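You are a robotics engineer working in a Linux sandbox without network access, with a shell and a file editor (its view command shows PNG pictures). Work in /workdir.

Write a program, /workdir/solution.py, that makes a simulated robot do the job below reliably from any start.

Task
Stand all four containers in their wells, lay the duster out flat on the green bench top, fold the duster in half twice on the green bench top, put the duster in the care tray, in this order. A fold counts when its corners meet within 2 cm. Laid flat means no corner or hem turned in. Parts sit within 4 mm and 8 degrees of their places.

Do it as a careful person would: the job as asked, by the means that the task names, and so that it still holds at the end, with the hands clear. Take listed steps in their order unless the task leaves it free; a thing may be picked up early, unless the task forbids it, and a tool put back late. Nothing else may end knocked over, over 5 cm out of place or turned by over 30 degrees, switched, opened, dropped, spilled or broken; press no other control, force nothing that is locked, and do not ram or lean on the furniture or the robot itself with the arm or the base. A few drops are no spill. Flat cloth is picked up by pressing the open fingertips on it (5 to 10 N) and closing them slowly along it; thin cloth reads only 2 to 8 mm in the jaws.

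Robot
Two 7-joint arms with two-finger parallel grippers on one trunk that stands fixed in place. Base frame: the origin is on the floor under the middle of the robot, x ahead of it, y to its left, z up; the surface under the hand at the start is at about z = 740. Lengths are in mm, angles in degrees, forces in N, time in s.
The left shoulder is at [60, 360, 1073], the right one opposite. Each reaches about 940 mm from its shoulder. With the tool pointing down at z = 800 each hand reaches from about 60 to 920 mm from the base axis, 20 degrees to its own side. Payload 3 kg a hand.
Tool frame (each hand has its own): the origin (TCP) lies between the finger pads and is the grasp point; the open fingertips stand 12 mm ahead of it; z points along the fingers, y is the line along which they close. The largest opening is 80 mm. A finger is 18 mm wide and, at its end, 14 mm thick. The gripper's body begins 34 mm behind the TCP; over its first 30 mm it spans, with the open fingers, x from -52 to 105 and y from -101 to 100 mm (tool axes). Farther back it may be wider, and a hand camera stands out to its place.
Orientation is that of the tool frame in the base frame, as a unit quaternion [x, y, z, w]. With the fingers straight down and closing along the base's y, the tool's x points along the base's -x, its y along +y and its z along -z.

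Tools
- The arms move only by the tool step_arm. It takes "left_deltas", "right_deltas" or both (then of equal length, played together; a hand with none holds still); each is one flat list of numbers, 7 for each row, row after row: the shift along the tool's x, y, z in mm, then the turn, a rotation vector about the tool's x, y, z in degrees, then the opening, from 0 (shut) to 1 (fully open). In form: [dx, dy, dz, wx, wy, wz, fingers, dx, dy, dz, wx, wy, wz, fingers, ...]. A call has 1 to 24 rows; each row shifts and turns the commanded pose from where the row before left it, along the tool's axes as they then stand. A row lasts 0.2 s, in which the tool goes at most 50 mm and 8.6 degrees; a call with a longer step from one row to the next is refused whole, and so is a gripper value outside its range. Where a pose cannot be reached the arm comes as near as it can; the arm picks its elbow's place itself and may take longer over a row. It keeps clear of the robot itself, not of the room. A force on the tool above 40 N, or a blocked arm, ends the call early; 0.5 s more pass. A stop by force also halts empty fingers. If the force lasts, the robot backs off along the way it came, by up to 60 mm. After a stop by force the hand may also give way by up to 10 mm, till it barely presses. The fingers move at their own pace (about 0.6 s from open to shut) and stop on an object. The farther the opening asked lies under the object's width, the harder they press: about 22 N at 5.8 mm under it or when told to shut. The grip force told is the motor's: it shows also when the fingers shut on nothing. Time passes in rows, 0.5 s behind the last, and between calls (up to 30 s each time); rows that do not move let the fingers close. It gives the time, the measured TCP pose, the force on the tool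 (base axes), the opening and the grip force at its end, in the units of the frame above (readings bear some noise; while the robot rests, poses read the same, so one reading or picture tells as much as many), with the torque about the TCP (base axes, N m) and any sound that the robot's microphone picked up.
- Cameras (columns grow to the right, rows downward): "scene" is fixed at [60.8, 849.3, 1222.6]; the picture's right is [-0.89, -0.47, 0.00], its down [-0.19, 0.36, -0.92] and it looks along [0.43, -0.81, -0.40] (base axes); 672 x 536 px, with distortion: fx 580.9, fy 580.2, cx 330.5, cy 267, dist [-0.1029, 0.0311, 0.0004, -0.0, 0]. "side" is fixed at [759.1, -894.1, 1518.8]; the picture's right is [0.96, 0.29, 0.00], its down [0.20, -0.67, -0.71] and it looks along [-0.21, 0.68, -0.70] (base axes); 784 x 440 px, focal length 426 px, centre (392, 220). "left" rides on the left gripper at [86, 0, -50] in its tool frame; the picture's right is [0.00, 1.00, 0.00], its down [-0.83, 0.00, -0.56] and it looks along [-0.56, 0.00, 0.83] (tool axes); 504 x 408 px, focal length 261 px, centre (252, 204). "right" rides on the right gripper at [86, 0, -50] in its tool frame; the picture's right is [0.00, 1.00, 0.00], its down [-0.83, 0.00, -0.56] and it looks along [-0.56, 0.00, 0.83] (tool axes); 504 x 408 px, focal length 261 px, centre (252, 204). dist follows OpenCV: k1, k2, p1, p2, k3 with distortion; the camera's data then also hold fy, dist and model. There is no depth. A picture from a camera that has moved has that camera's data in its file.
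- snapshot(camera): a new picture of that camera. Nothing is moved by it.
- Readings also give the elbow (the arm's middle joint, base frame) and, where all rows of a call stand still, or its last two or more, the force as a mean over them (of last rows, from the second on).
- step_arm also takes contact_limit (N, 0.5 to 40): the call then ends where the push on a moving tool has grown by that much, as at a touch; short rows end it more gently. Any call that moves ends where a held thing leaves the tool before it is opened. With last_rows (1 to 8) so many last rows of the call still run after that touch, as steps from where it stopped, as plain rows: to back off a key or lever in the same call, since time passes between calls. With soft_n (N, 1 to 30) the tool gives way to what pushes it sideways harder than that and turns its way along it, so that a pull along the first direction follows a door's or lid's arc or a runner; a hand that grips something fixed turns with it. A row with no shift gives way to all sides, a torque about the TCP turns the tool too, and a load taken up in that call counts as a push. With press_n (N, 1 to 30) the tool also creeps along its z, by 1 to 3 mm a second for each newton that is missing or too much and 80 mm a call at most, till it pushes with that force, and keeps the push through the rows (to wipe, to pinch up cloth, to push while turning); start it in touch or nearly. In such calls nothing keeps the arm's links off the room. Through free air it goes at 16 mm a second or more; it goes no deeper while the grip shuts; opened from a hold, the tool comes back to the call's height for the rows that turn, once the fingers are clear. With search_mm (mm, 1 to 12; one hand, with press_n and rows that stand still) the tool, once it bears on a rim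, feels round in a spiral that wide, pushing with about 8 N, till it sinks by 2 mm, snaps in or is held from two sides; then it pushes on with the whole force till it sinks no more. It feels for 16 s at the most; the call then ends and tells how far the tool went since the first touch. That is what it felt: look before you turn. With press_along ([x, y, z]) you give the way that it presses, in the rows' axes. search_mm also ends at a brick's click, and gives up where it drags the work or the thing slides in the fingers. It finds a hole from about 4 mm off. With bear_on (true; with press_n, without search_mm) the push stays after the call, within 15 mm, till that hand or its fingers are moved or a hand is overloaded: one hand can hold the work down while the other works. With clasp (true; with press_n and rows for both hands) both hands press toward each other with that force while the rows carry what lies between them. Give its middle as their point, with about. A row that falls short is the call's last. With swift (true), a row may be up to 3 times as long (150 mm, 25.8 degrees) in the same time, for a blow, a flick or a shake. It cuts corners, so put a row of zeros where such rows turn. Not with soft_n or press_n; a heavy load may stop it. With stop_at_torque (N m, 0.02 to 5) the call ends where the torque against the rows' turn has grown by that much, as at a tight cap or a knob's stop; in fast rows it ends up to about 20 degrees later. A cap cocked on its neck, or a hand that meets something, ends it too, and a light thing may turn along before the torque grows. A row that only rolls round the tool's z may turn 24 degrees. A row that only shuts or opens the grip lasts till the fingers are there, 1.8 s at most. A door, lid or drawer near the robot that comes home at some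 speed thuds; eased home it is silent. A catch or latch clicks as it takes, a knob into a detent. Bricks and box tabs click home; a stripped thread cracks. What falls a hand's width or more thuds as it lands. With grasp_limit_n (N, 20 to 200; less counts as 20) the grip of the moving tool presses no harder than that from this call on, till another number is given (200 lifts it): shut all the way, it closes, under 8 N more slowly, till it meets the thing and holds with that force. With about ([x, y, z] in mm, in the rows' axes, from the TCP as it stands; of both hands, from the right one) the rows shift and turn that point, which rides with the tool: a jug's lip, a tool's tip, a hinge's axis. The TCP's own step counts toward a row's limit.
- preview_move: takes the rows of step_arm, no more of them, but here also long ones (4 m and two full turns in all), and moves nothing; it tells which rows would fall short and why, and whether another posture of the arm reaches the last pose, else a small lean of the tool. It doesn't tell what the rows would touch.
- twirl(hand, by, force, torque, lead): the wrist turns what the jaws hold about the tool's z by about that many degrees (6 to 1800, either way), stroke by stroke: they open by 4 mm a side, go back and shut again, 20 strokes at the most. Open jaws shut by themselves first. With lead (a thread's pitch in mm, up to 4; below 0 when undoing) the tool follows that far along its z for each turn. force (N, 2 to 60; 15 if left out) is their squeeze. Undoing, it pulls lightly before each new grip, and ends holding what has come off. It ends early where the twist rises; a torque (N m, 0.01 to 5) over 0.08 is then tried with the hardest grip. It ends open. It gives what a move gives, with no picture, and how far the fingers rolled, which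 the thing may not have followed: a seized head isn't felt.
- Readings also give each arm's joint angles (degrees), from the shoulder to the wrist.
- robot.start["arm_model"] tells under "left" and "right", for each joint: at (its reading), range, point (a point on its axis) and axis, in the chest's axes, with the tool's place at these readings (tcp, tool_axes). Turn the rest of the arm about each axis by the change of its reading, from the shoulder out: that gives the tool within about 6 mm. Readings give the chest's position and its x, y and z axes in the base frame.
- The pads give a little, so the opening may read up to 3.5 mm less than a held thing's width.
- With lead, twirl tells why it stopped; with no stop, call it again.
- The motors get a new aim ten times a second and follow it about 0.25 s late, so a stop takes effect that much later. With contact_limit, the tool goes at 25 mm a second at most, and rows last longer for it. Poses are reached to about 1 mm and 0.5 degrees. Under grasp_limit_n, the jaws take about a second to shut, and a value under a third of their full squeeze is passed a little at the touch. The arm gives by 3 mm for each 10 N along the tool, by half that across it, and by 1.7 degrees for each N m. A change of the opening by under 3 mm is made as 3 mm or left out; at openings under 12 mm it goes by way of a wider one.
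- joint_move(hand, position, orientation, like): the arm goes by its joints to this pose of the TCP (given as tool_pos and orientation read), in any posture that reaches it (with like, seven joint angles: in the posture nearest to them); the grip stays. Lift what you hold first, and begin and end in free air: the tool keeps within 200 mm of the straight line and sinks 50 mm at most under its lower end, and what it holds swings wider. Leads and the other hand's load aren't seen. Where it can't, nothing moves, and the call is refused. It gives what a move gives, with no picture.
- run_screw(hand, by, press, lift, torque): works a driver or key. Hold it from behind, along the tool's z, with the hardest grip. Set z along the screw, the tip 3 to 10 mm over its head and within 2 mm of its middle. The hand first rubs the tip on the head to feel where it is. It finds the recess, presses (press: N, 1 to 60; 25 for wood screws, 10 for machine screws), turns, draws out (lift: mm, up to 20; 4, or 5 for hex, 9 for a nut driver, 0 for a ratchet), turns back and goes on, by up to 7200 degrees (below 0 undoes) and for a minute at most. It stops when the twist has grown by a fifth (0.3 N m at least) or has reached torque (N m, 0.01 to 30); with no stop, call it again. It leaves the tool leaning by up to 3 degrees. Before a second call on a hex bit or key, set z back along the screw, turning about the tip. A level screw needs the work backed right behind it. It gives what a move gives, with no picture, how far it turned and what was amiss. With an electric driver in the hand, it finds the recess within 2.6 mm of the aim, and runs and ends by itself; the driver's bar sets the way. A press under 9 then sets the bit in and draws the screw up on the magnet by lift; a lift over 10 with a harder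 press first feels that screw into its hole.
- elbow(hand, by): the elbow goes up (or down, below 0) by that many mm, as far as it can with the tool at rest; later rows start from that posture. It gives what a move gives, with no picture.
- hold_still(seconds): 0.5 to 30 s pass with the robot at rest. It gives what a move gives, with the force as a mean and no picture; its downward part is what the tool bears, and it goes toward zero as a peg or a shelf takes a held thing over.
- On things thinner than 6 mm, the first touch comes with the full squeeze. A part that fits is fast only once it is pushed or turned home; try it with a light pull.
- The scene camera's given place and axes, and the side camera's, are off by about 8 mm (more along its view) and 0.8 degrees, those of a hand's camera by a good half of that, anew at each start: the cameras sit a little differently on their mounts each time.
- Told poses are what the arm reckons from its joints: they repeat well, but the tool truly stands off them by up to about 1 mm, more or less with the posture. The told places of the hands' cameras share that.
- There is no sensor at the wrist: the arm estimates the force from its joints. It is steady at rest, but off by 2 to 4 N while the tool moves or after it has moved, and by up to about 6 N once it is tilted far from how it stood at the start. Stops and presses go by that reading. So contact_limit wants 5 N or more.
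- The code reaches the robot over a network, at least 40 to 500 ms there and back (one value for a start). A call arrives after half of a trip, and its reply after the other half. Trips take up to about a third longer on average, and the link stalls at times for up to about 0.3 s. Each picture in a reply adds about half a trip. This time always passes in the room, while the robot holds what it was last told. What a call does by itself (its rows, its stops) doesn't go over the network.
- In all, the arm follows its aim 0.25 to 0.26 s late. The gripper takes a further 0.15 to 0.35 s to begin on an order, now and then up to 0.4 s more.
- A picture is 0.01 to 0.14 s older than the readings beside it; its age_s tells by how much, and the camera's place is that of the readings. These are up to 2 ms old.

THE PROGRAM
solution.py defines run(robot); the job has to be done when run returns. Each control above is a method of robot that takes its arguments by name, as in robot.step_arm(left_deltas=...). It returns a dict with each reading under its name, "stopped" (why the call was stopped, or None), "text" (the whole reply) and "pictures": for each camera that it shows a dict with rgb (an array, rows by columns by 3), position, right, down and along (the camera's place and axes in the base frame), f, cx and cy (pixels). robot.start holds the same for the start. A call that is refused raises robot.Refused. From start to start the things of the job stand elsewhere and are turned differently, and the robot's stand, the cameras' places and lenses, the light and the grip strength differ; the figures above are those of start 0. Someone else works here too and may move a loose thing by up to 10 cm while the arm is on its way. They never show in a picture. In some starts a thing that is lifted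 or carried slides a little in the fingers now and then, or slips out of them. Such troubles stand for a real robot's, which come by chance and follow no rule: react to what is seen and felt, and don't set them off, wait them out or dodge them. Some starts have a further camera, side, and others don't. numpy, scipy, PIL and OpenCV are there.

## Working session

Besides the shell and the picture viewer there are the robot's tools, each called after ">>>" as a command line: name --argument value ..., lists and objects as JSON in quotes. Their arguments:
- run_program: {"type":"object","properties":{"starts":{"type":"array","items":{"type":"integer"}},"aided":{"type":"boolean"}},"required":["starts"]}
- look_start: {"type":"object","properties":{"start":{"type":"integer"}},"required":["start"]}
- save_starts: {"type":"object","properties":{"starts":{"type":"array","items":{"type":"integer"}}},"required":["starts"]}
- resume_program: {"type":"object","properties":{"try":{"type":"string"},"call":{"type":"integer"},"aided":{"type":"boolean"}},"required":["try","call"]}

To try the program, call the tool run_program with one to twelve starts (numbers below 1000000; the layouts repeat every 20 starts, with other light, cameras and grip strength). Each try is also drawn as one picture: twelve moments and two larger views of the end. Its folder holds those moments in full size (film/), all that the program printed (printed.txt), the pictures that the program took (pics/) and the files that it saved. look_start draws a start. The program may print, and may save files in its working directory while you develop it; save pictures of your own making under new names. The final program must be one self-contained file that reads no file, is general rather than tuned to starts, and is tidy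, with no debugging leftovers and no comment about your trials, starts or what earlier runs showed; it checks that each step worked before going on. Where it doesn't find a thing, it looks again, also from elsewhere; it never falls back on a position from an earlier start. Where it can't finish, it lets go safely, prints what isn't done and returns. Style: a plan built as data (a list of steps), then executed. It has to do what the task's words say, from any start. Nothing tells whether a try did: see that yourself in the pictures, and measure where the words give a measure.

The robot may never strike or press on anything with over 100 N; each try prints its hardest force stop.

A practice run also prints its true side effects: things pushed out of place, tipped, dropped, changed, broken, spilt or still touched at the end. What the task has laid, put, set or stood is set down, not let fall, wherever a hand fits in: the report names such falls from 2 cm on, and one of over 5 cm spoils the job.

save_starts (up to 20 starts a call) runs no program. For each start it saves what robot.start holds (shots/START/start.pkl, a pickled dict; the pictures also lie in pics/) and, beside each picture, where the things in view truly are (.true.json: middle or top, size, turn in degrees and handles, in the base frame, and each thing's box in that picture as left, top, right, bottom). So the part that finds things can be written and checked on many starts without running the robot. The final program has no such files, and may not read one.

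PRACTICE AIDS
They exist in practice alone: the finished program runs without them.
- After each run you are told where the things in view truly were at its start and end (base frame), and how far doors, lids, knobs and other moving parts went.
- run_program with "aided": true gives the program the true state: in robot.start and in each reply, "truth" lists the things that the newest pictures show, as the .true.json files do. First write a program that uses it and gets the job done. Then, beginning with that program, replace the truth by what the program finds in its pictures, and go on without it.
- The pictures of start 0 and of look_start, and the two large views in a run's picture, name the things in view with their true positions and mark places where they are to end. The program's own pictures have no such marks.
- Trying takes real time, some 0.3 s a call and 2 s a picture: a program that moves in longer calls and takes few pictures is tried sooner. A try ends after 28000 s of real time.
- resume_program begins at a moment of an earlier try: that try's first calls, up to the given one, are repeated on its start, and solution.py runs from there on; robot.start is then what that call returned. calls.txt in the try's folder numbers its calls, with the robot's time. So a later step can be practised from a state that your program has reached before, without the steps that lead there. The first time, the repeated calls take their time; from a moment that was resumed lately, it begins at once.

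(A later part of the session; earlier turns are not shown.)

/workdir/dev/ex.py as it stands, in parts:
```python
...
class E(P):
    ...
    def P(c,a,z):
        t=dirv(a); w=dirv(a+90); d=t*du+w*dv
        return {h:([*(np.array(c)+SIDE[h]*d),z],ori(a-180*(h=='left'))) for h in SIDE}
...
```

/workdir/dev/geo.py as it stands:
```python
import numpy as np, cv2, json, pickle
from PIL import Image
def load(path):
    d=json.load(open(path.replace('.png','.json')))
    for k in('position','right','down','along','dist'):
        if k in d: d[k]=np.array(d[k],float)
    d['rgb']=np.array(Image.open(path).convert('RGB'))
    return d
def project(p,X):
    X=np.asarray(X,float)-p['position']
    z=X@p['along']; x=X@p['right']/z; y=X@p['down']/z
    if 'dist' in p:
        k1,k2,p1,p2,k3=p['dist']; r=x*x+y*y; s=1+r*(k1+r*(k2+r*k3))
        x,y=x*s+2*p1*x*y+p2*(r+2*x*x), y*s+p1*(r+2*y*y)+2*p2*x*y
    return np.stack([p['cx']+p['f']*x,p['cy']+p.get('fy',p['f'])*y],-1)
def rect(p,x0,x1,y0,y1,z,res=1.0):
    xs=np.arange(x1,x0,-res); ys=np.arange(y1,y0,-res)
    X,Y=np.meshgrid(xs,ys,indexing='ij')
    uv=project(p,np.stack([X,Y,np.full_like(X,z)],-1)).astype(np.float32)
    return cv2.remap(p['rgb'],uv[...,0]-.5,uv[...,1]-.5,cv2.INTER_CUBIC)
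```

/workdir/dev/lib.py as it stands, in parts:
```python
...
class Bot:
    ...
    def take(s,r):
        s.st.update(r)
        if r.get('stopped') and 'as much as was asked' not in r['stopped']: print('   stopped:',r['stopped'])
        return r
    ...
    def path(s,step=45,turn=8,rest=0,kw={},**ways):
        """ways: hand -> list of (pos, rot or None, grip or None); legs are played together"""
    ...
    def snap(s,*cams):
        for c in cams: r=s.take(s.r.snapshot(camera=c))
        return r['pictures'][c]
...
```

View /workdir/dev/v.png

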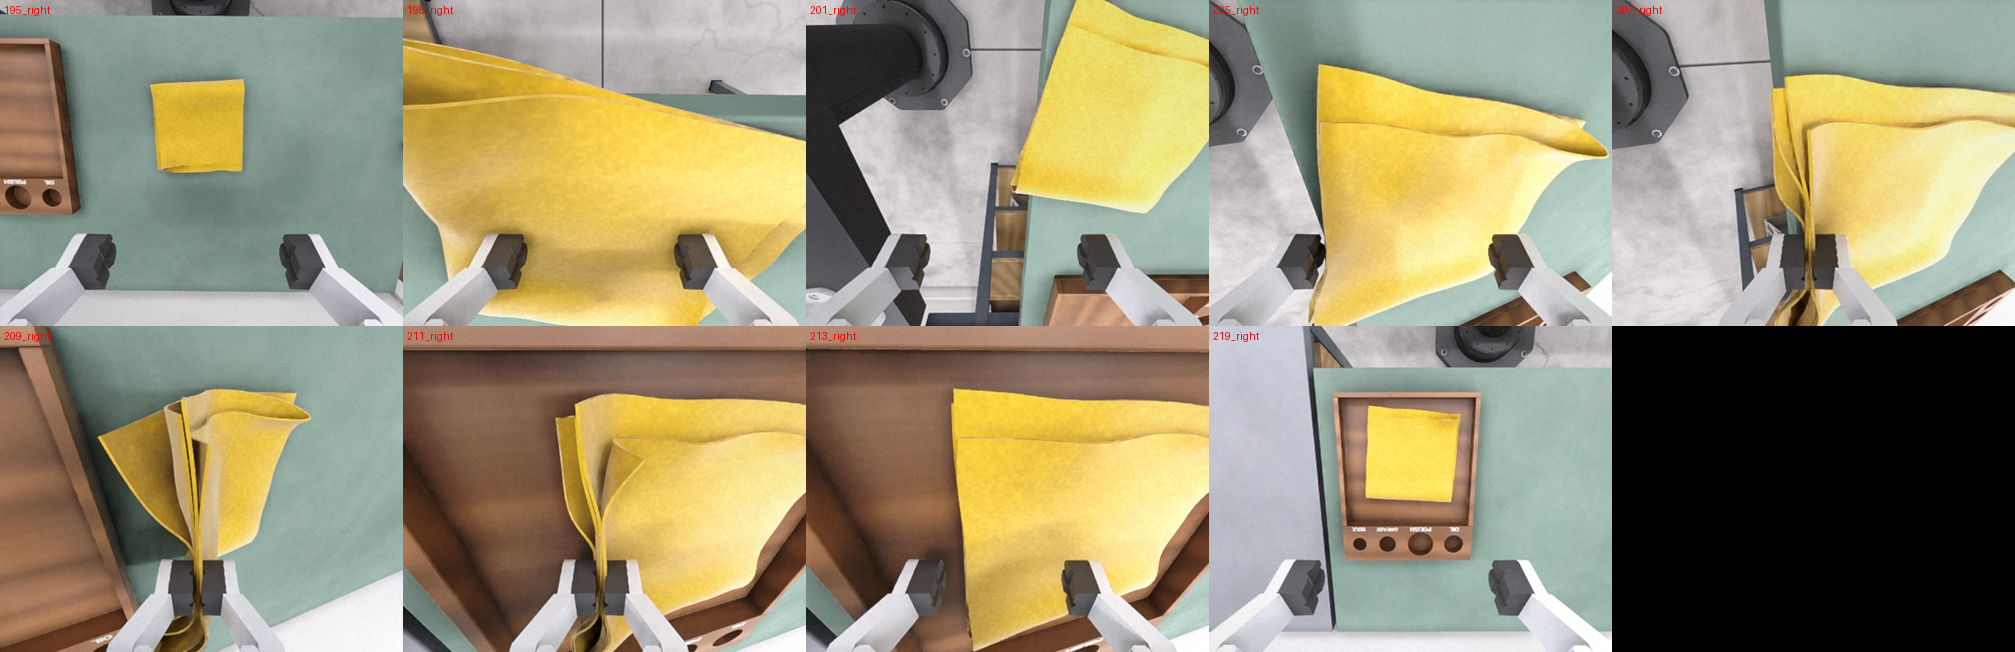

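```bash
cd /workdir; python - <<'EOF'
import pickle,json,glob,numpy as np
from PIL import Image
M=Image.new('RGB',(8*252,5*204))
for k in range(20):
    s=pickle.load(open(f'shots/{k}/start.pkl','rb'))
    for j,h in enumerate(['left','right']):
        M.paste(Image.fromarray(s['pictures'][h]['rgb']).resize((252,204)),(((2*k+j)%8)*252,((2*k+j)//8)*204))
    T={}
    for f in glob.glob(f'shots/{k}/**/*.true.json',recursive=True):
        d=json.load(open(f)); d=d if isinstance(d,list) else d.get('things',d)
        for t in d: T[t['name']]=t
    g=lambda n: np.round(T[n].get('centre',[0,0,0])[:2]).astype(int).tolist() if n in T else None
    print(k,'tray',g('care tray'),'duster',g('duster'),'oil',g('light oil bottle'),'pol',g('metal polish pot'),'gr',g('grease tub'),'wax',g('wax stick'),'L',np.round(s['left_tool_pos']),'R',np.round(s['right_tool_pos']))
M.save('dev/v.png')
print(s['pictures']['left'].keys()); print({k:v for k,v in s['pictures']['left'].items() if k!='rgb'})
print(json.dumps(list(T.values()))[:2500])
EOF
```

```text
0 tray [585, -350] duster [683, -21] oil [456, 219] pol [644, 215] gr [714, 143] wax [619, 290] L [ 648.  247. 1070.] R [ 500. -253. 1022.]
1 tray [635, -500] duster [619, -190] oil [851, -31] pol [637, 99] gr [544, 158] wax [774, 178] L [ 408.   44. 1051.] R [ 410. -312. 1019.]
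2 tray [635, -400] duster [623, -22] oil [724, 92] pol [738, 249] gr [628, 368] wax [849, 319] L [ 612.  314. 1091.] R [ 609. -221. 1010.]
3 tray [535, -350] duster [537, -42] oil [431, 213] pol [565, 245] gr [511, 173] wax [492, 292] L [ 644.  226. 1110.] R [ 577. -266. 1036.]
4 tray [585, -350] duster [690, -43] oil [764, 28] pol [679, 311] gr [585, 169] wax [575, 347] L [ 493.  212. 1086.] R [ 556. -171. 1055.]
5 tray [535, -400] duster [581, -127] oil [650, 103] pol [525, 107] gr [454, 193] wax [626, 253] L [ 611.  199. 1106.] R [ 508. -217. 1049.]
6 tray [485, -350] duster [531, -43] oil [471, 353] pol [719, 236] gr [542, 301] wax [667, 89] L [ 493.  207. 1071.] R [ 607. -212. 1107.]
7 tray [585, -350] duster [722, 7] oil [576, 304] pol [477, 134] gr [718, 325] wax [462, 318] L [ 585.  284. 1054.] R [ 542. -176. 1109.]
8 tray [635, -350] duster [681, -52] oil [502, 114] pol [508, 230] gr [682, 308] wax [722, 165] L [ 498.  189. 1010.] R [ 499. -252. 1095.]
9 tray [535, -400] duster [534, -99] oil [607, 134] pol [459, 112] gr [557, 300] wax [574, 221] L [ 627.  245. 1062.] R [ 623. -250. 1104.]
10 tray [685, -350] duster [719, -20] oil [566, 318] pol [846, 338] gr [640, 208] wax [588, 207] L [ 530.  292. 1054.] R [ 615. -227. 1106.]
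11 tray [435, -400] duster [474, -82] oil [458, 221] pol [669, 98] gr [362, 103] wax [516, 335] L [ 671.  157. 1034.] R [ 573. -267. 1030.]
12 tray [485, -400] duster [566, -58] oil [565, 244] pol [367, 199] gr [504, 181] wax [670, 98] L [ 656.  151. 1052.] R [ 513. -249. 1094.]
13 tray [485, -450] duster [538, -154] oil [584, 92] pol [498, 136] gr [369, 260] wax [636, 242] L [ 641.  232. 1051.] R [ 587. -376. 1040.]
14 tray [585, -350] duster [601, -16] oil [804, 47] pol [594, 345] gr [692, 174] wax [595, 140] L [ 549.  253. 1050.] R [ 472. -254. 1081.]
15 tray [485, -350] duster [566, -62] oil [528, 144] pol [598, 282] gr [357, 235] wax [567, 208] L [ 471.  215. 1069.] R [ 511. -167. 1089.]
16 tray [535, -400] duster [663, -36] oil [463, 204] pol [534, 255] gr [734, 345] wax [644, 131] L [ 556.  153. 1016.] R [ 505. -222. 1014.]
17 tray [485, -350] duster [512, -14] oil [515, 233] pol [588, 290] gr [404, 296] wax [469, 162] L [ 484.  198. 1039.] R [ 613. -278. 1027.]
18 tray [485, -500] duster [587, -112] oil [756, 77] pol [642, 225] gr [446, 138] wax [588, -13] L [ 408.   33. 1060.] R [ 464. -353. 1108.]
19 tray [585, -500] duster [646, -227] oil [709, -13] pol [676, 98] gr [769, 57] wax [807, 155] L [ 421.  574. 1069.] R [ 546. -424. 1043.]
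dict_keys(['position', 'right', 'down', 'along', 'f', 'cx', 'cy', 'age_s', 'rgb'])
{'position': array([ 334.1,  573.2, 1120. ]), 'right': array([-5.e-04,  1.e+00, -8.e-04]), 'down': array([8.265e-01, 8.000e-04, 5.629e-01]), 'along': array([ 5.629e-01, -4.000e-04, -8.265e-01]), 'f': 261.3, 'cx': 252.0, 'cy': 204.0, 'age_s': 0.097}
[{"name": "light oil bottle", "centre": [709.0, -13.0, 790.0], "size": [33.0, 33.0, 100.0], "yaw": 64.0, "tilt": 0, "foot_top_z": [740.0, 840.0]}, {"name": "metal polish pot", "centre": [676.0, 98.0, 766.0], "size": [46.0, 46.0, 53.0], "yaw": -57.0, "tilt": 0, "foot_top_z": [740.0, 793.0], "box": [0, 228, 19, 260]}, {"name": "grease tub", "centre": [769.0, 57.0, 770.0], "size": [30.0, 30.0, 60.0], "yaw": -94.0, "tilt": 0, "foot_top_z": [740.0, 800.0], "box": [0, 265, 18, 292]}, {"name": "wax stick", "centre": [807.0, 155.0, 771.0], "size": [24.0, 24.0, 62.0], "yaw": 132.0, "tilt": 0, "foot_top_z": [740.0, 802.0], "box": [40, 278, 70, 310]}, {"name": "duster", "centre": [646.0, -227.0, 762.0], "corners": [[607.0, -134.0, 744.0], [647.0, -365.0, 741.0], [697.0, -338.0, 746.0], [630.0, -127.0, 760.0]], "top_z": 819.0, "own_corners": [[643.0, -242.0, 741.0], [623.0, -125.0, 743.0], [610.0, -255.0, 793.0], [647.0, -365.0, 741.0]], "lies_open": 0.24}, {"name": "green bench top", "top": [660.0, -185.0, 740.0], "size": [930.0, 520.0], "yaw": 90.0}, {"name": "care tray", "centre": [585.0, -500.0, 754.0], "size": [240.0, 300.0, 28.0], "yaw": -90.0, "tilt": 0, "foot_top_z": [740.0, 768.0]}]
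```

View /workdir/dev/v.png

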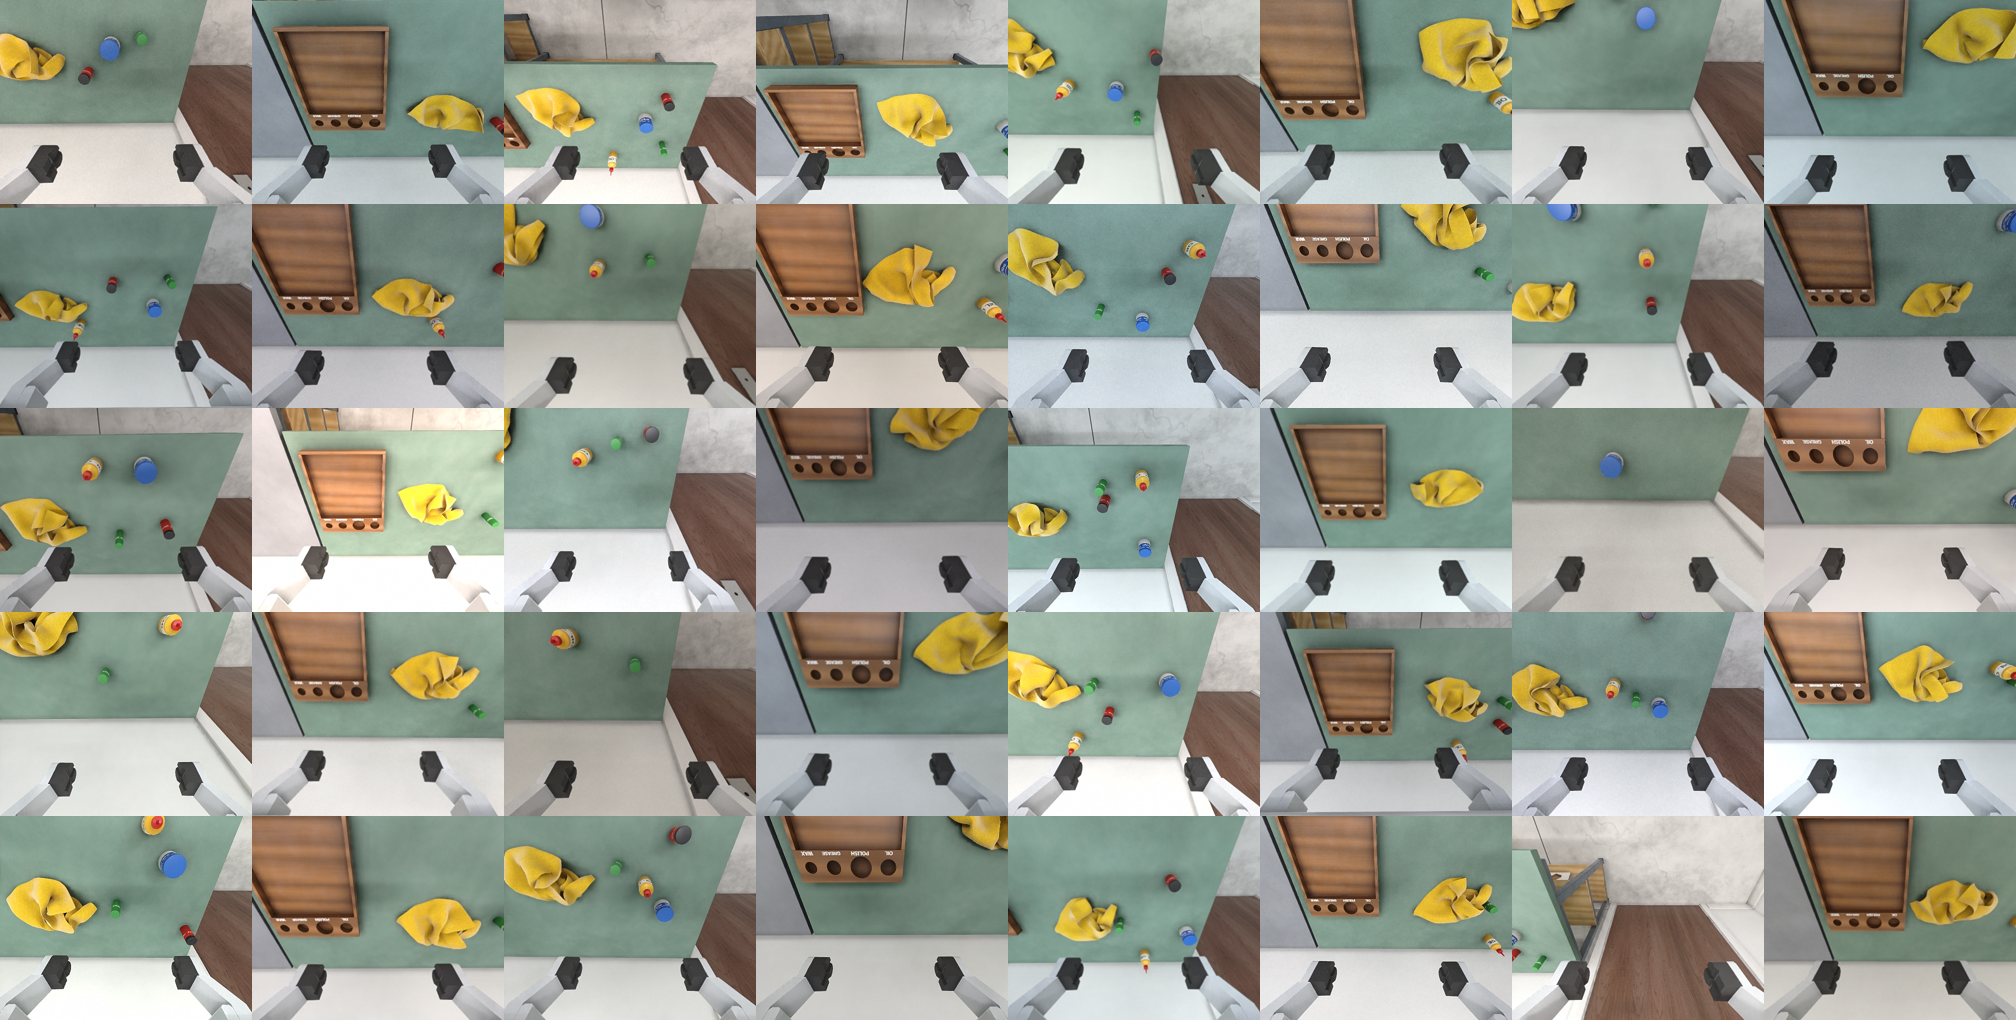

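```bash
cd /workdir; cat > solution.py <<'EOF'
import sys; sys.path.insert(0,'/workdir/dev')
from ex import *
import pickle
def run(robot):
    b=P(robot); b.take(robot.hold_still(seconds=.5)); out=[]
    b.path(left=[([480,260,1120],ori(0,-22))],right=[([480,-260,1120],ori(0,-22))])
    def shot(h,tag):
        p=b.snap(h); out.append(dict(tag=tag,h=h,p=p,pos=b.pos(h),quat=b.rot(h).as_quat(),truth=b.st['truth']))
    shot('left','survey'); shot('right','survey'); T={t['name']:t for o in out for t in o['truth']}
    tr=T['care tray']['centre']; xe=tr[0]-195; yt=tr[1]+120
    def pose(cam,yaw,pitch): R=ori(yaw,pitch); return (np.array(cam)-R.apply([86,0,-50]),R)
    views=[(0,1150,140,-22),(0,985,40,-22),(90,985,40,-22),(180,985,30,-22),(180,1150,30,-22),(90,1150,140,-22),(-90,1150,140,-22),(-90,985,40,-22)]
    for yaw,z,dx,pitch in views:
        w={'left':[pose([xe+dx,260,z],-yaw,pitch)],'right':[pose([xe+dx,-260,z],yaw,pitch)]}
        r=b.path(rest=1,**w); print(yaw,z,[np.round(b.pos(h)-w[h][0][0]) for h in w])
        shot('left','cal'); shot('right','cal')
    b.path(left=[pose([xe+200,yt+450,1150],0,-22)],right=[pose([xe+200,yt-60,1100],0,-22)],rest=1)
    shot('left','over'); shot('right','over'); T.update({t['name']:t for o in out for t in o['truth']})
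    b.go('right',[tr[0]+100,tr[1],900],ori(90),rest=1); shot('right','wells')
    b.go('right',[tr[0]+115,tr[1]-38,850],ori(90),rest=1); shot('right','wells')
    b.go('right',[tr[0]+90,tr[1],880],ori(0),rest=1); shot('right','wells')
    for n in ['light oil bottle','wax stick','grease tub','metal polish pot']:
        c=T[n]['centre']; b.go('left',[min(c[0],790),c[1],890],ori(-90 if n[0] in 'lg' else 0),rest=1); shot('left',n)
    pickle.dump(dict(out=out,T=T),open('data.pkl','wb'))
EOF
```

```text
(no output)
```

>>> run_program --starts '[1,2,6,8,10,11,13,18]' --aided true

```text
start 1: the program crashed; ended at 5 s after 4 calls; force stops 0; side effects: none; picture: runs/061_start1/film.png
truly, at the start (base frame, mm): light oil bottle middle [851.0, -31.0, 790.0], turned 176.0 degrees; metal polish pot middle [637.0, 99.0, 766.0], turned 54.0 degrees; grease tub middle [544.0, 158.0, 770.0], turned -142.0 degrees; wax stick middle [774.0, 178.0, 771.0], turned 126.0 degrees; duster middle [619.0, -190.0, 760.0], its own corners [[599.0, -209.0, 741.0], [644.0, -82.0, 760.0], [607.0, -130.0, 815.0], [544.0, -329.0, 741.0]], 28% lying open; green bench top top [710.0, -185.0, 740.0], turned 90.0 degrees; care tray top [604.0, -500.0, 748.0], turned 90.0 degrees; care tray middle [635.0, -500.0, 754.0], turned -90.0 degrees
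truly, at the end (base frame, mm): light oil bottle middle [851.0, -31.0, 790.0], turned 176.0 degrees; metal polish pot middle [637.0, 99.0, 766.0], turned 54.0 degrees; grease tub middle [544.0, 158.0, 770.0], turned -142.0 degrees; wax stick middle [774.0, 178.0, 771.0], turned 126.0 degrees; duster middle [619.0, -190.0, 760.0], its own corners [[599.0, -209.0, 741.0], [644.0, -82.0, 760.0], [607.0, -130.0, 815.0], [544.0, -329.0, 741.0]], 28% lying open; green bench top top [710.0, -185.0, 740.0], turned 90.0 degrees; care tray top [604.0, -500.0, 748.0], turned 90.0 degrees
Traceback (most recent call last):
  File "solution.py", line 10, in run
    tr=T['care tray']['centre']; xe=tr[0]-195; yt=tr[1]+120
       ~~~~~~~~~~~~~~^^^^^^^^^^
KeyError: 'centre'

start 2: the program ran to its end; ended at 69 s after 45 calls; force stops 0; side effects: none; picture: runs/061_start2/film.png
truly, at the start (base frame, mm): light oil bottle middle [724.0, 92.0, 790.0], turned 89.0 degrees; metal polish pot middle [738.0, 249.0, 766.0], turned 177.0 degrees; grease tub middle [628.0, 368.0, 770.0], turned -148.0 degrees; wax stick middle [849.0, 319.0, 771.0], turned 95.0 degrees; duster middle [623.0, -22.0, 762.0], its own corners [[635.0, -32.0, 741.0], [619.0, 79.0, 759.0], [557.0, -14.0, 764.0], [560.0, -130.0, 741.0]], 25% lying open; green bench top top [710.0, -85.0, 740.0], turned 90.0 degrees; care tray top [604.0, -400.0, 748.0], turned 90.0 degrees; care tray middle [635.0, -400.0, 754.0], turned -90.0 degrees; light switch rocker middle [983.0, 200.0, 1193.0], turned to 7.0 degrees (shut -7.0, open 7.0)
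truly, at the end (base frame, mm): light oil bottle middle [724.0, 92.0, 790.0], turned 89.0 degrees; metal polish pot middle [738.0, 249.0, 766.0], turned 177.0 degrees; grease tub middle [628.0, 368.0, 770.0], turned -148.0 degrees; wax stick middle [849.0, 319.0, 771.0], turned 95.0 degrees; duster middle [623.0, -22.0, 762.0], its own corners [[635.0, -32.0, 741.0], [619.0, 79.0, 759.0], [557.0, -14.0, 764.0], [560.0, -130.0, 741.0]], 25% lying open; green bench top top [710.0, -85.0, 740.0], turned 90.0 degrees; care tray top [604.0, -400.0, 748.0], turned 90.0 degrees; care tray middle [635.0, -400.0, 754.0], turned -90.0 degrees; light switch rocker middle [983.0, 200.0, 1193.0], turned to 7.0 degrees (shut -7.0, open 7.0); door lever middle [1022.0, 562.0, 1021.0], turned to -0.0 degrees (shut 0.0, open 40.0)
truly, parts that move: light switch rocker turns from -7 (shut) to 7 (open) degrees: 7 at the start, 7 to 7 on the way, 7 at the end; door lever turns from 0 (shut) to 40 (open) degrees: -0 at the start, -0 to -0 on the way, -0 at the end
0 1150 [array([-0., -0.,  0.]), array([-0., -1., -0.])]
0 985 [array([ 0., -1.,  0.]), array([-0.,  1., -0.])]
90 985 [array([-0.,  0., -0.]), array([-0., -0.,  0.])]
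180 985 [array([-0.,  0., -0.]), array([ 0.,  0., -0.])]
180 1150 [array([-0.,  0.,  0.]), array([-0.,  1., -0.])]
90 1150 [array([ 1., -1., -0.]), array([ 0., -1., -1.])]
-90 1150 [array([0., 1., 0.]), array([ 0.,  0., -0.])]
-90 985 [array([0., 1., 0.]), array([-1., -1.,  0.])]

start 6: the program ran to its end; ended at 53 s after 45 calls; force stops 0; side effects: none; picture: runs/061_start6/film.png
truly, at the start (base frame, mm): light oil bottle middle [471.0, 353.0, 790.0], turned -15.0 degrees; metal polish pot middle [719.0, 236.0, 766.0], turned 93.0 degrees; grease tub middle [542.0, 301.0, 770.0], turned 130.0 degrees; wax stick middle [667.0, 89.0, 771.0], turned 21.0 degrees; duster middle [531.0, -43.0, 762.0], its own corners [[536.0, -38.0, 741.0], [556.0, 53.0, 742.0], [479.0, 22.0, 797.0], [476.0, -145.0, 741.0]], 25% lying open; green bench top top [560.0, -35.0, 740.0], turned 90.0 degrees; care tray top [454.0, -350.0, 748.0], turned 90.0 degrees; light switch rocker middle [834.0, 250.0, 1193.0], turned to 7.0 degrees (shut -7.0, open 7.0); care tray middle [485.0, -350.0, 754.0], turned -90.0 degrees
truly, at the end (base frame, mm): light oil bottle middle [471.0, 353.0, 790.0], turned -15.0 degrees; metal polish pot middle [719.0, 236.0, 766.0], turned 93.0 degrees; grease tub middle [542.0, 301.0, 770.0], turned 130.0 degrees; wax stick middle [667.0, 89.0, 771.0], turned 21.0 degrees; duster middle [531.0, -43.0, 762.0], its own corners [[536.0, -38.0, 741.0], [556.0, 53.0, 742.0], [479.0, 22.0, 797.0], [476.0, -145.0, 741.0]], 25% lying open; green bench top top [560.0, -35.0, 740.0], turned 90.0 degrees; care tray top [454.0, -350.0, 748.0], turned 90.0 degrees; care tray middle [485.0, -350.0, 754.0], turned -90.0 degrees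; light switch rocker middle [834.0, 250.0, 1193.0], turned to 7.0 degrees (shut -7.0, open 7.0)
truly, parts that move: light switch rocker turns from -7 (shut) to 7 (open) degrees: 7 at the start, 7 to 7 on the way, 7 at the end
0 1150 [array([ 0., -0., -0.]), array([-0., -0., -1.])]
0 985 [array([0., 0., 1.]), array([ 0., -0., -0.])]
90 985 [array([ 0., -0.,  1.]), array([-0.,  0.,  0.])]
180 985 [array([ 39., -33.,  -0.]), array([40., 34.,  0.])]
180 1150 [array([  39.,  -33., -165.]), array([  39.,   34., -165.])]
90 1150 [array([-0., -0.,  0.]), array([ 0., -0., -0.])]
-90 1150 [array([ 0., -5., -0.]), array([ 0., -0.,  0.])]
-90 985 [array([ 95.,  -6., 157.]), array([ 80.,  -0., 132.])]

start 8: the program ran to its end; ended at 68 s after 45 calls; force stops 0; side effects: none; picture: runs/061_start8/film.png
truly, at the start (base frame, mm): light oil bottle middle [502.0, 114.0, 790.0], turned -48.0 degrees; metal polish pot middle [508.0, 230.0, 766.0], turned 151.0 degrees; grease tub middle [682.0, 308.0, 770.0], turned -42.0 degrees; wax stick middle [722.0, 165.0, 771.0], turned -157.0 degrees; duster middle [681.0, -52.0, 761.0], its own corners [[685.0, -46.0, 741.0], [701.0, 64.0, 762.0], [615.0, -30.0, 765.0], [614.0, -166.0, 741.0]], 25% lying open; green bench top top [710.0, -35.0, 740.0], turned 90.0 degrees; care tray top [604.0, -350.0, 748.0], turned 90.0 degrees; care tray middle [635.0, -350.0, 754.0], turned -90.0 degrees
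truly, at the end (base frame, mm): light oil bottle middle [502.0, 114.0, 790.0], turned -48.0 degrees; metal polish pot middle [508.0, 230.0, 766.0], turned 151.0 degrees; grease tub middle [682.0, 308.0, 770.0], turned -42.0 degrees; wax stick middle [722.0, 165.0, 771.0], turned -157.0 degrees; duster middle [681.0, -52.0, 761.0], its own corners [[685.0, -46.0, 741.0], [701.0, 64.0, 762.0], [615.0, -30.0, 765.0], [614.0, -166.0, 741.0]], 25% lying open; green bench top top [710.0, -35.0, 740.0], turned 90.0 degrees; care tray top [604.0, -350.0, 748.0], turned 90.0 degrees; care tray middle [635.0, -350.0, 754.0], turned -90.0 degrees
truly, parts that move: light switch rocker turns from -7 (shut) to 7 (open) degrees: 7 at the start, 7 to 7 on the way, 7 at the end
0 1150 [array([-0.,  1., -1.]), array([-0., -1., -1.])]
0 985 [array([0., 0., 1.]), array([-0., -0., -0.])]
90 985 [array([ 0., -1., -0.]), array([ 1., -0.,  0.])]
180 985 [array([-0., -1., -0.]), array([-0., -0.,  0.])]
180 1150 [array([0., 1., 0.]), array([1., 0., 0.])]
90 1150 [array([ 1., -0.,  0.]), array([ 1., -1., -0.])]
-90 1150 [array([-0.,  0.,  1.]), array([-0.,  0.,  0.])]
-90 985 [array([ 0., -0., -1.]), array([-1., -1., -0.])]

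start 10: the program ran to its end; ended at 53 s after 45 calls; force stops 0; side effects: none; picture: runs/061_start10/film.png
truly, at the start (base frame, mm): light oil bottle middle [566.0, 318.0, 790.0], turned 95.0 degrees; metal polish pot middle [846.0, 338.0, 766.0], turned 124.0 degrees; grease tub middle [640.0, 208.0, 770.0], turned -62.0 degrees; wax stick middle [588.0, 207.0, 771.0], turned 99.0 degrees; duster middle [719.0, -20.0, 766.0], its own corners [[724.0, -31.0, 741.0], [698.0, 58.0, 741.0], [686.0, 34.0, 830.0], [701.0, -147.0, 741.0]], 22% lying open; care tray top [654.0, -350.0, 748.0], turned 90.0 degrees; care tray middle [685.0, -350.0, 754.0], turned -90.0 degrees
truly, at the end (base frame, mm): light oil bottle middle [566.0, 318.0, 790.0], turned 95.0 degrees; metal polish pot middle [846.0, 338.0, 766.0], turned 124.0 degrees; grease tub middle [640.0, 208.0, 770.0], turned -62.0 degrees; wax stick middle [588.0, 207.0, 771.0], turned 99.0 degrees; duster middle [719.0, -20.0, 766.0], its own corners [[724.0, -31.0, 741.0], [698.0, 58.0, 741.0], [686.0, 34.0, 830.0], [701.0, -147.0, 741.0]], 22% lying open; care tray top [654.0, -350.0, 748.0], turned 90.0 degrees; care tray middle [685.0, -350.0, 754.0], turned -90.0 degrees; light switch rocker middle [1034.0, 250.0, 1193.0], turned to 7.0 degrees (shut -7.0, open 7.0)
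truly, parts that move: light switch rocker turns from -7 (shut) to 7 (open) degrees: 7 at the start, 7 to 7 on the way, 7 at the end
0 1150 [array([-1.,  0., -1.]), array([-1., -0., -2.])]
0 985 [array([-0., -0.,  1.]), array([0., 1., 1.])]
90 985 [array([-0.,  0., -1.]), array([-0.,  0., -0.])]
180 985 [array([ 1.,  1., -1.]), array([ 0., -0., -0.])]
180 1150 [array([-0., -1., -0.]), array([1., 0., 0.])]
90 1150 [array([0., 0., 1.]), array([-0.,  1., -0.])]
-90 1150 [array([ 0., -5.,  1.]), array([-0.,  9.,  1.])]
-90 985 [array([ 81.,  -5., 132.]), array([ 94.,   9., 158.])]

start 11: the program ran to its end; ended at 58 s after 45 calls; force stops 0; side effects: none; picture: runs/061_start11/film.png
truly, at the start (base frame, mm): light oil bottle middle [458.0, 221.0, 790.0], turned 30.0 degrees; metal polish pot middle [669.0, 98.0, 766.0], turned 154.0 degrees; grease tub middle [362.0, 103.0, 770.0], turned 163.0 degrees; wax stick middle [516.0, 335.0, 771.0], turned 111.0 degrees; duster middle [474.0, -82.0, 761.0], its own corners [[478.0, -98.0, 741.0], [426.0, 14.0, 745.0], [416.0, -124.0, 751.0], [545.0, -225.0, 741.0]], 27% lying open; green bench top top [510.0, -85.0, 740.0], turned 90.0 degrees; care tray top [404.0, -400.0, 748.0], turned 90.0 degrees; light switch rocker middle [784.0, 200.0, 1193.0], turned to 7.0 degrees (shut -7.0, open 7.0); care tray middle [435.0, -400.0, 754.0], turned -90.0 degrees
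truly, at the end (base frame, mm): light oil bottle middle [458.0, 221.0, 790.0], turned 30.0 degrees; metal polish pot middle [669.0, 98.0, 766.0], turned 154.0 degrees; grease tub middle [362.0, 103.0, 770.0], turned 163.0 degrees; wax stick middle [516.0, 335.0, 771.0], turned 111.0 degrees; duster middle [474.0, -82.0, 761.0], its own corners [[478.0, -98.0, 741.0], [426.0, 14.0, 745.0], [416.0, -124.0, 751.0], [545.0, -225.0, 741.0]], 27% lying open; green bench top top [510.0, -85.0, 740.0], turned 90.0 degrees; care tray top [404.0, -400.0, 748.0], turned 90.0 degrees; care tray middle [435.0, -400.0, 754.0], turned -90.0 degrees; light switch rocker middle [784.0, 200.0, 1193.0], turned to 7.0 degrees (shut -7.0, open 7.0)
truly, parts that move: light switch rocker turns from -7 (shut) to 7 (open) degrees: 7 at the start, 7 to 7 on the way, 7 at the end
0 1150 [array([-0.,  0.,  1.]), array([-1.,  0., -0.])]
0 985 [array([-0., -0.,  0.]), array([-0., -1.,  0.])]
90 985 [array([-0.,  0., -0.]), array([-1.,  0., -0.])]
180 985 [array([ 50., -43.,  -0.]), array([50., 42., -0.])]
180 1150 [array([  49.,  -42., -165.]), array([  49.,   42., -165.])]
90 1150 [array([-0., -1., -0.]), array([ 0., -0.,  0.])]
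-90 1150 [array([0., 0., 0.]), array([-0., -0.,  0.])]
-90 985 [array([20., -1., 33.]), array([28., -0., 45.])]

start 13: the program ran to its end; ended at 67 s after 45 calls; force stops 0; side effects: none; picture: runs/061_start13/film.png
truly, at the start (base frame, mm): light oil bottle middle [584.0, 92.0, 790.0], turned 173.0 degrees; metal polish pot middle [498.0, 136.0, 766.0], turned 32.0 degrees; grease tub middle [369.0, 260.0, 770.0], turned -91.0 degrees; wax stick middle [636.0, 242.0, 771.0], turned 171.0 degrees; duster middle [538.0, -154.0, 761.0], its own corners [[529.0, -158.0, 741.0], [509.0, -77.0, 741.0], [490.0, -167.0, 811.0], [546.0, -288.0, 741.0]], 23% lying open; green bench top top [560.0, -135.0, 740.0], turned 90.0 degrees; care tray top [454.0, -450.0, 748.0], turned 90.0 degrees; light switch rocker middle [833.0, 150.0, 1193.0], turned to 7.0 degrees (shut -7.0, open 7.0); care tray middle [485.0, -450.0, 754.0], turned -90.0 degrees; door lever middle [872.0, 512.0, 1021.0], turned to -0.0 degrees (shut 0.0, open 40.0)
truly, at the end (base frame, mm): light oil bottle middle [584.0, 92.0, 790.0], turned 173.0 degrees; metal polish pot middle [498.0, 136.0, 766.0], turned 32.0 degrees; grease tub middle [369.0, 260.0, 770.0], turned -91.0 degrees; wax stick middle [636.0, 242.0, 771.0], turned 171.0 degrees; duster middle [538.0, -154.0, 761.0], its own corners [[529.0, -158.0, 741.0], [509.0, -77.0, 741.0], [490.0, -167.0, 811.0], [546.0, -288.0, 741.0]], 23% lying open; care tray top [454.0, -450.0, 748.0], turned 90.0 degrees; care tray middle [485.0, -450.0, 754.0], turned -90.0 degrees
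truly, parts that move: light switch rocker turns from -7 (shut) to 7 (open) degrees: 7 at the start, 7 to 7 on the way, 7 at the end; door lever turns from 0 (shut) to 40 (open) degrees: -0 at the start, -0 to -0 on the way, -0 at the end
0 1150 [array([ 0., -0., -0.]), array([-1., -1., -0.])]
0 985 [array([-0.,  0.,  1.]), array([ 0.,  0., -0.])]
90 985 [array([-0., -0., -0.]), array([ 0., -0.,  0.])]
180 985 [array([ 40., -33.,  -1.]), array([39., 33.,  0.])]
180 1150 [array([  40.,  -33., -166.]), array([  39.,   33., -165.])]
90 1150 [array([ 0., -0.,  0.]), array([-0.,  1.,  0.])]
-90 1150 [array([-0., -0.,  0.]), array([1., 6., 0.])]
-90 985 [array([ 80.,  -0., 132.]), array([ 95.,   6., 157.])]

start 18: the program ran to its end; ended at 61 s after 45 calls; force stops 1, the hardest at 40 N; side effects: none; picture: runs/061_start18/film.png
truly, at the start (base frame, mm): light oil bottle middle [756.0, 77.0, 790.0], turned -45.0 degrees; metal polish pot middle [642.0, 225.0, 766.0], turned -124.0 degrees; grease tub middle [446.0, 138.0, 770.0], turned -174.0 degrees; wax stick middle [588.0, -13.0, 771.0], turned 153.0 degrees; duster middle [587.0, -112.0, 762.0], its own corners [[590.0, -110.0, 741.0], [526.0, -20.0, 760.0], [517.0, -166.0, 760.0], [624.0, -250.0, 741.0]], 27% lying open; green bench top top [560.0, -185.0, 740.0], turned 90.0 degrees; care tray top [454.0, -500.0, 748.0], turned 90.0 degrees; care tray middle [485.0, -500.0, 754.0], turned -90.0 degrees; light switch rocker middle [833.0, 100.0, 1193.0], turned to 7.0 degrees (shut -7.0, open 7.0)
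truly, at the end (base frame, mm): light oil bottle middle [756.0, 77.0, 790.0], turned -45.0 degrees; metal polish pot middle [642.0, 225.0, 766.0], turned -124.0 degrees; grease tub middle [446.0, 138.0, 770.0], turned -174.0 degrees; wax stick middle [588.0, -13.0, 771.0], turned 153.0 degrees; duster middle [587.0, -112.0, 762.0], its own corners [[590.0, -110.0, 741.0], [526.0, -20.0, 760.0], [517.0, -166.0, 760.0], [624.0, -250.0, 741.0]], 27% lying open; green bench top top [560.0, -185.0, 740.0], turned 90.0 degrees; care tray top [454.0, -500.0, 748.0], turned 90.0 degrees; care tray middle [485.0, -500.0, 754.0], turned -90.0 degrees; door lever middle [872.0, 462.0, 1021.0], turned to -0.0 degrees (shut 0.0, open 40.0); light switch rocker middle [833.0, 100.0, 1193.0], turned to 7.0 degrees (shut -7.0, open 7.0)
truly, parts that move: light switch rocker turns from -7 (shut) to 7 (open) degrees: 7 at the start, 7 to 7 on the way, 7 at the end; door lever turns from 0 (shut) to 40 (open) degrees: -0 at the start, -0 to -0 on the way, -0 at the end
0 1150 [array([-0.,  0., -0.]), array([-1.,  0., -1.])]
0 985 [array([0., 0., 1.]), array([ 0., -1.,  1.])]
90 985 [array([ 1., -0., -0.]), array([-0.,  0., -0.])]
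180 985 [array([ 40., -34.,  -0.]), array([39., 33., -0.])]
180 1150 [array([  39.,  -33., -164.]), array([  39.,   33., -166.])]
90 1150 [array([ 0., -1., -0.]), array([-0.,  0.,  1.])]
-90 1150 [array([ 0., -5.,  1.]), array([2., 5., 0.])]
-90 985 [array([ 95.,  -6., 158.]), array([ 96.,   7., 158.])]
   stopped: stopped in row 23 (left hand): the force on the tool passed its limit at 40 N (the readings are from after the stop); the commanded pose is now the measured one
```

```bash
cd /workdir; cat > dev/data.py <<'EOF'
import pickle,glob,numpy as np
from PIL import Image, ImageDraw
def loadall(run='061'):
    return {int(f.split('start')[1].split('/')[0]):pickle.load(open(f,'rb')) for f in glob.glob(f'/workdir/runs/{run}_start*/data.pkl')}
def montage(ims,n,sc=1.,out='/workdir/dev/v.png'):
    ims=[Image.fromarray(np.ascontiguousarray(i)) if not isinstance(i,Image.Image) else i for i in ims]
    ims=[i.convert('RGB').resize((int(i.width*sc),int(i.height*sc)),Image.LANCZOS) for i in ims]
    rows=[ims[i:i+n] for i in range(0,len(ims),n)]
    M=Image.new('RGB',(max(sum(i.width for i in r) for r in rows),sum(max(i.height for i in r) for r in rows))); y=0
    for r in rows:
        x=0
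        for im in r: M.paste(im,(x,y)); x+=im.width
        y+=max(i.height for i in r)
    M.save(out)
EOF
cd dev; python - <<'EOF'
from data import *
D=loadall(); o=D[8]['out']; print([(i,x['tag'],x['h']) for i,x in enumerate(o)])
montage([x['p']['rgb'] for i,x in enumerate(o) if x['h']=='right' and i not in(13,15)]+[x['p']['rgb'] for x in o[-4:]]+[o[18]['p']['rgb']],4,.9)
EOF
```

```text
[(0, 'survey', 'left'), (1, 'survey', 'right'), (2, 'cal', 'left'), (3, 'cal', 'right'), (4, 'cal', 'left'), (5, 'cal', 'right'), (6, 'cal', 'left'), (7, 'cal', 'right'), (8, 'cal', 'left'), (9, 'cal', 'right'), (10, 'cal', 'left'), (11, 'cal', 'right'), (12, 'cal', 'left'), (13, 'cal', 'right'), (14, 'cal', 'left'), (15, 'cal', 'right'), (16, 'cal', 'left'), (17, 'cal', 'right'), (18, 'over', 'left'), (19, 'over', 'right'), (20, 'wells', 'right'), (21, 'wells', 'right'), (22, 'wells', 'right'), (23, 'light oil bottle', 'left'), (24, 'wax stick', 'left'), (25, 'grease tub', 'left'), (26, 'metal polish pot', 'left')]
```

View /workdir/dev/v.png

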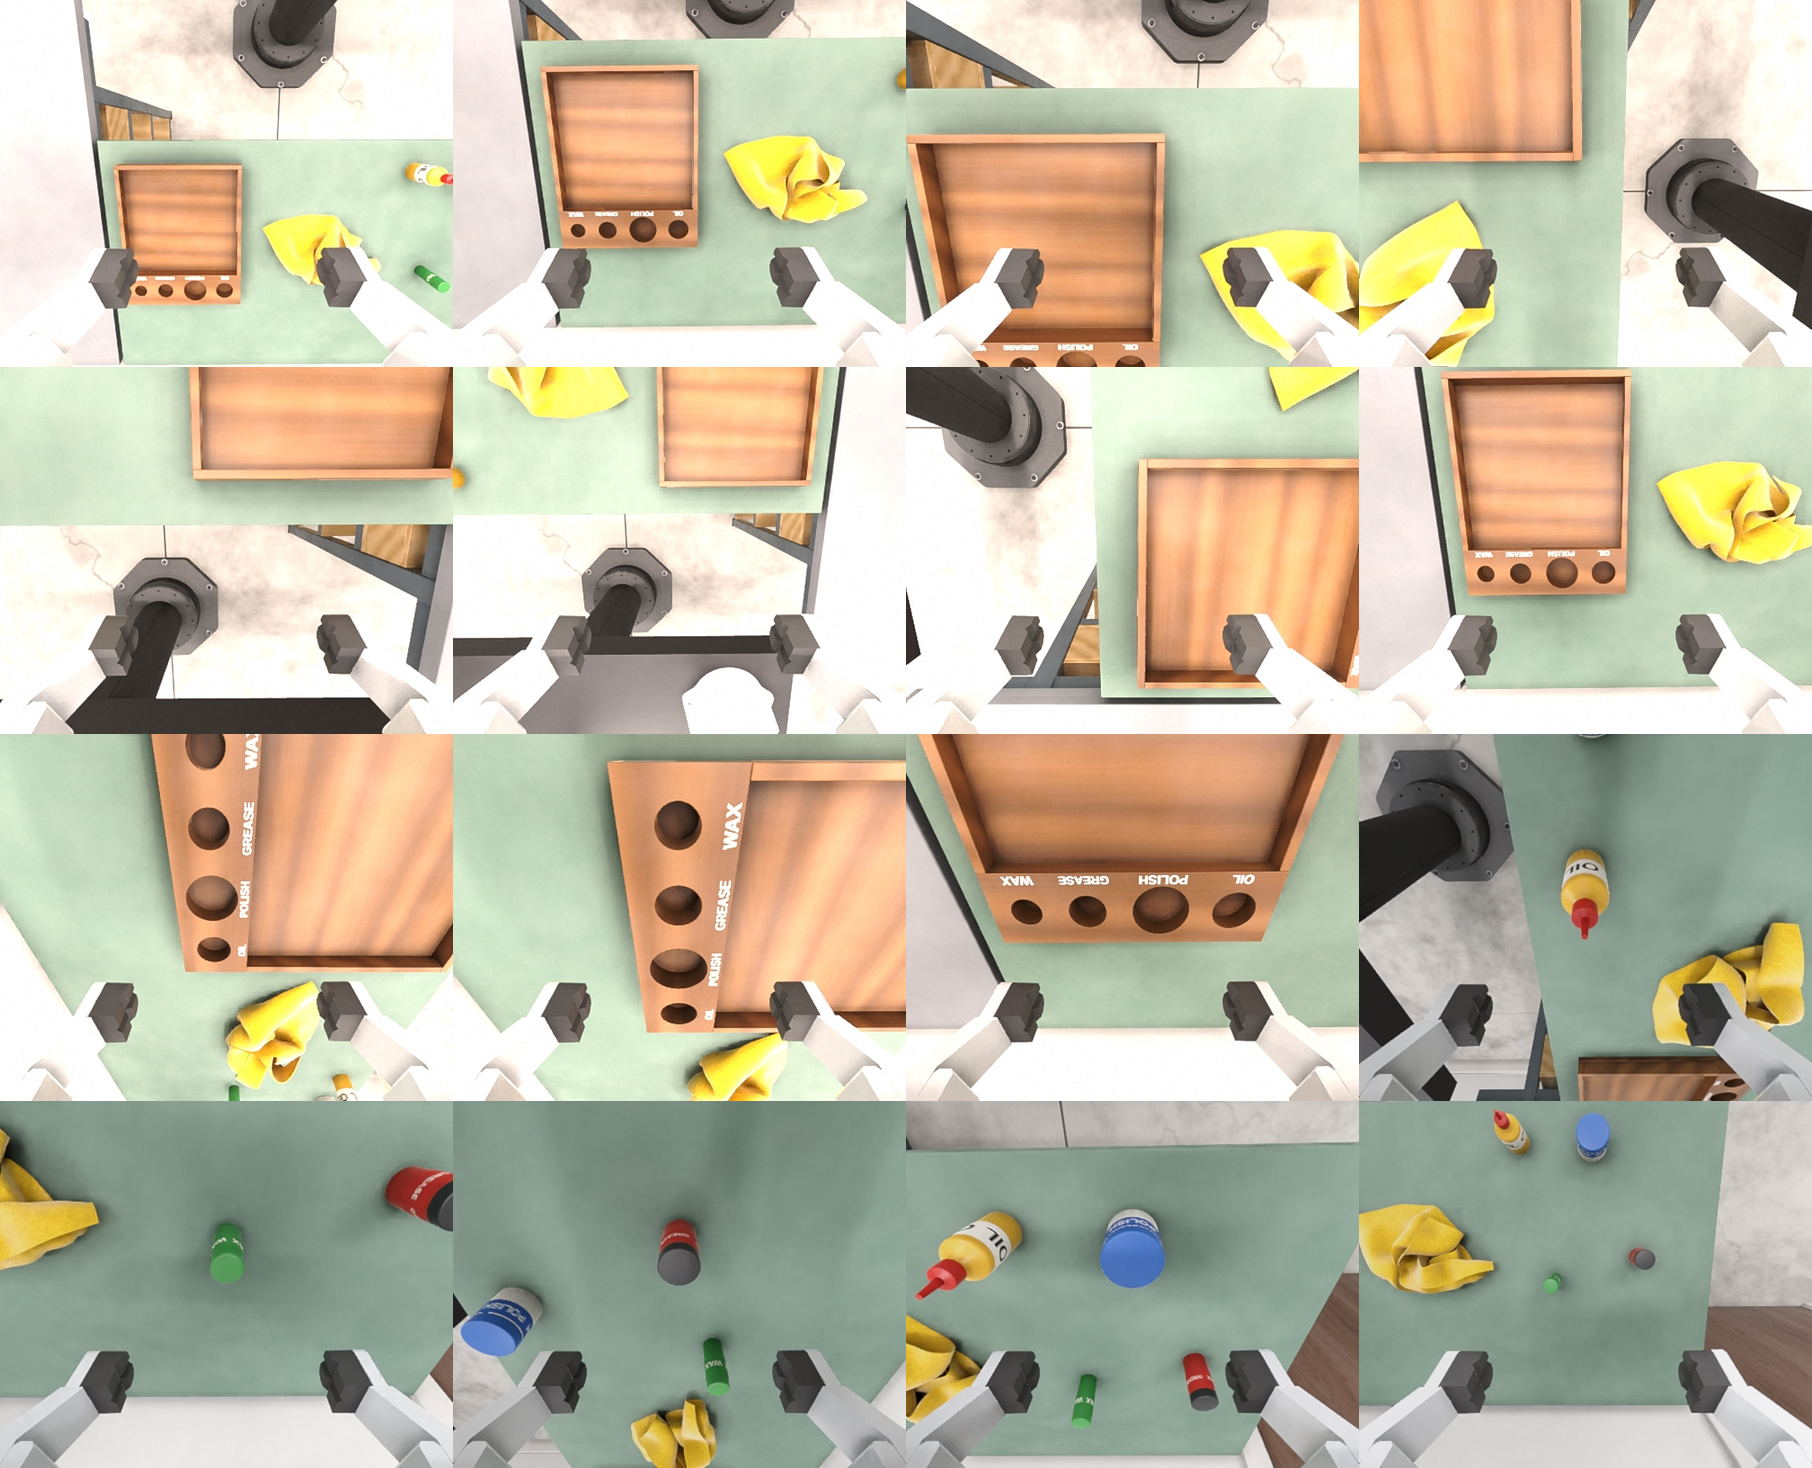

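```bash
cd /workdir/dev; python - <<'EOF'
from data import *
import cv2
from geo import project
np.set_printoptions(precision=2,suppress=True,linewidth=200)
D=loadall()
def chroma(rgb):
    f=np.log(cv2.GaussianBlur(rgb.astype(np.float32),(0,0),.8)+6); return np.dstack([f[...,0]-f[...,1],f[...,2]-f[...,1],f[...,1]])
import matplotlib; matplotlib.use('Agg'); import matplotlib.pyplot as plt
fig,ax=plt.subplots(3,4,figsize=(20,14)); ax=ax.ravel(); k=0
for s,d in sorted(D.items()):
    for h in('left','right'):
        refs=[]; allc=[]
        for o in d['out']:
            if o['h']!=h: continue
            c=chroma(o['p']['rgb']).reshape(-1,3); sc=c[:,0]; m=(sc<np.percentile(sc,15)); ref=np.median(c[m],0)
            for _ in range(3): m=np.hypot(c[:,0]-ref[0],c[:,1]-ref[1])<.08; ref=np.median(c[m],0)
            refs.append(ref); allc.append((c-ref)[::3])
        refs=np.array(refs); print(s,h,np.median(refs,0),'min',refs.min(0),'max',refs.max(0))
        if k<12 and (h=='left' or s in(8,6,2,11,13)):
            c=np.concatenate(allc); H,_,_=np.histogram2d(c[:,1],c[:,0],bins=200,range=[[-2,1.2],[-1,2.2]]); ax[k].imshow(np.log1p(H),origin='lower',extent=[-1,2.2,-2,1.2],cmap='turbo'); ax[k].set_title(f'{s} {h}'); ax[k].grid(alpha=.4); k+=1
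plt.tight_layout(); plt.savefig('v.png',dpi=90)
EOF
```

```text
Traceback (most recent call last):
  File "<stdin>", line 8, in <module>
ModuleNotFoundError: No module named 'matplotlib'
```

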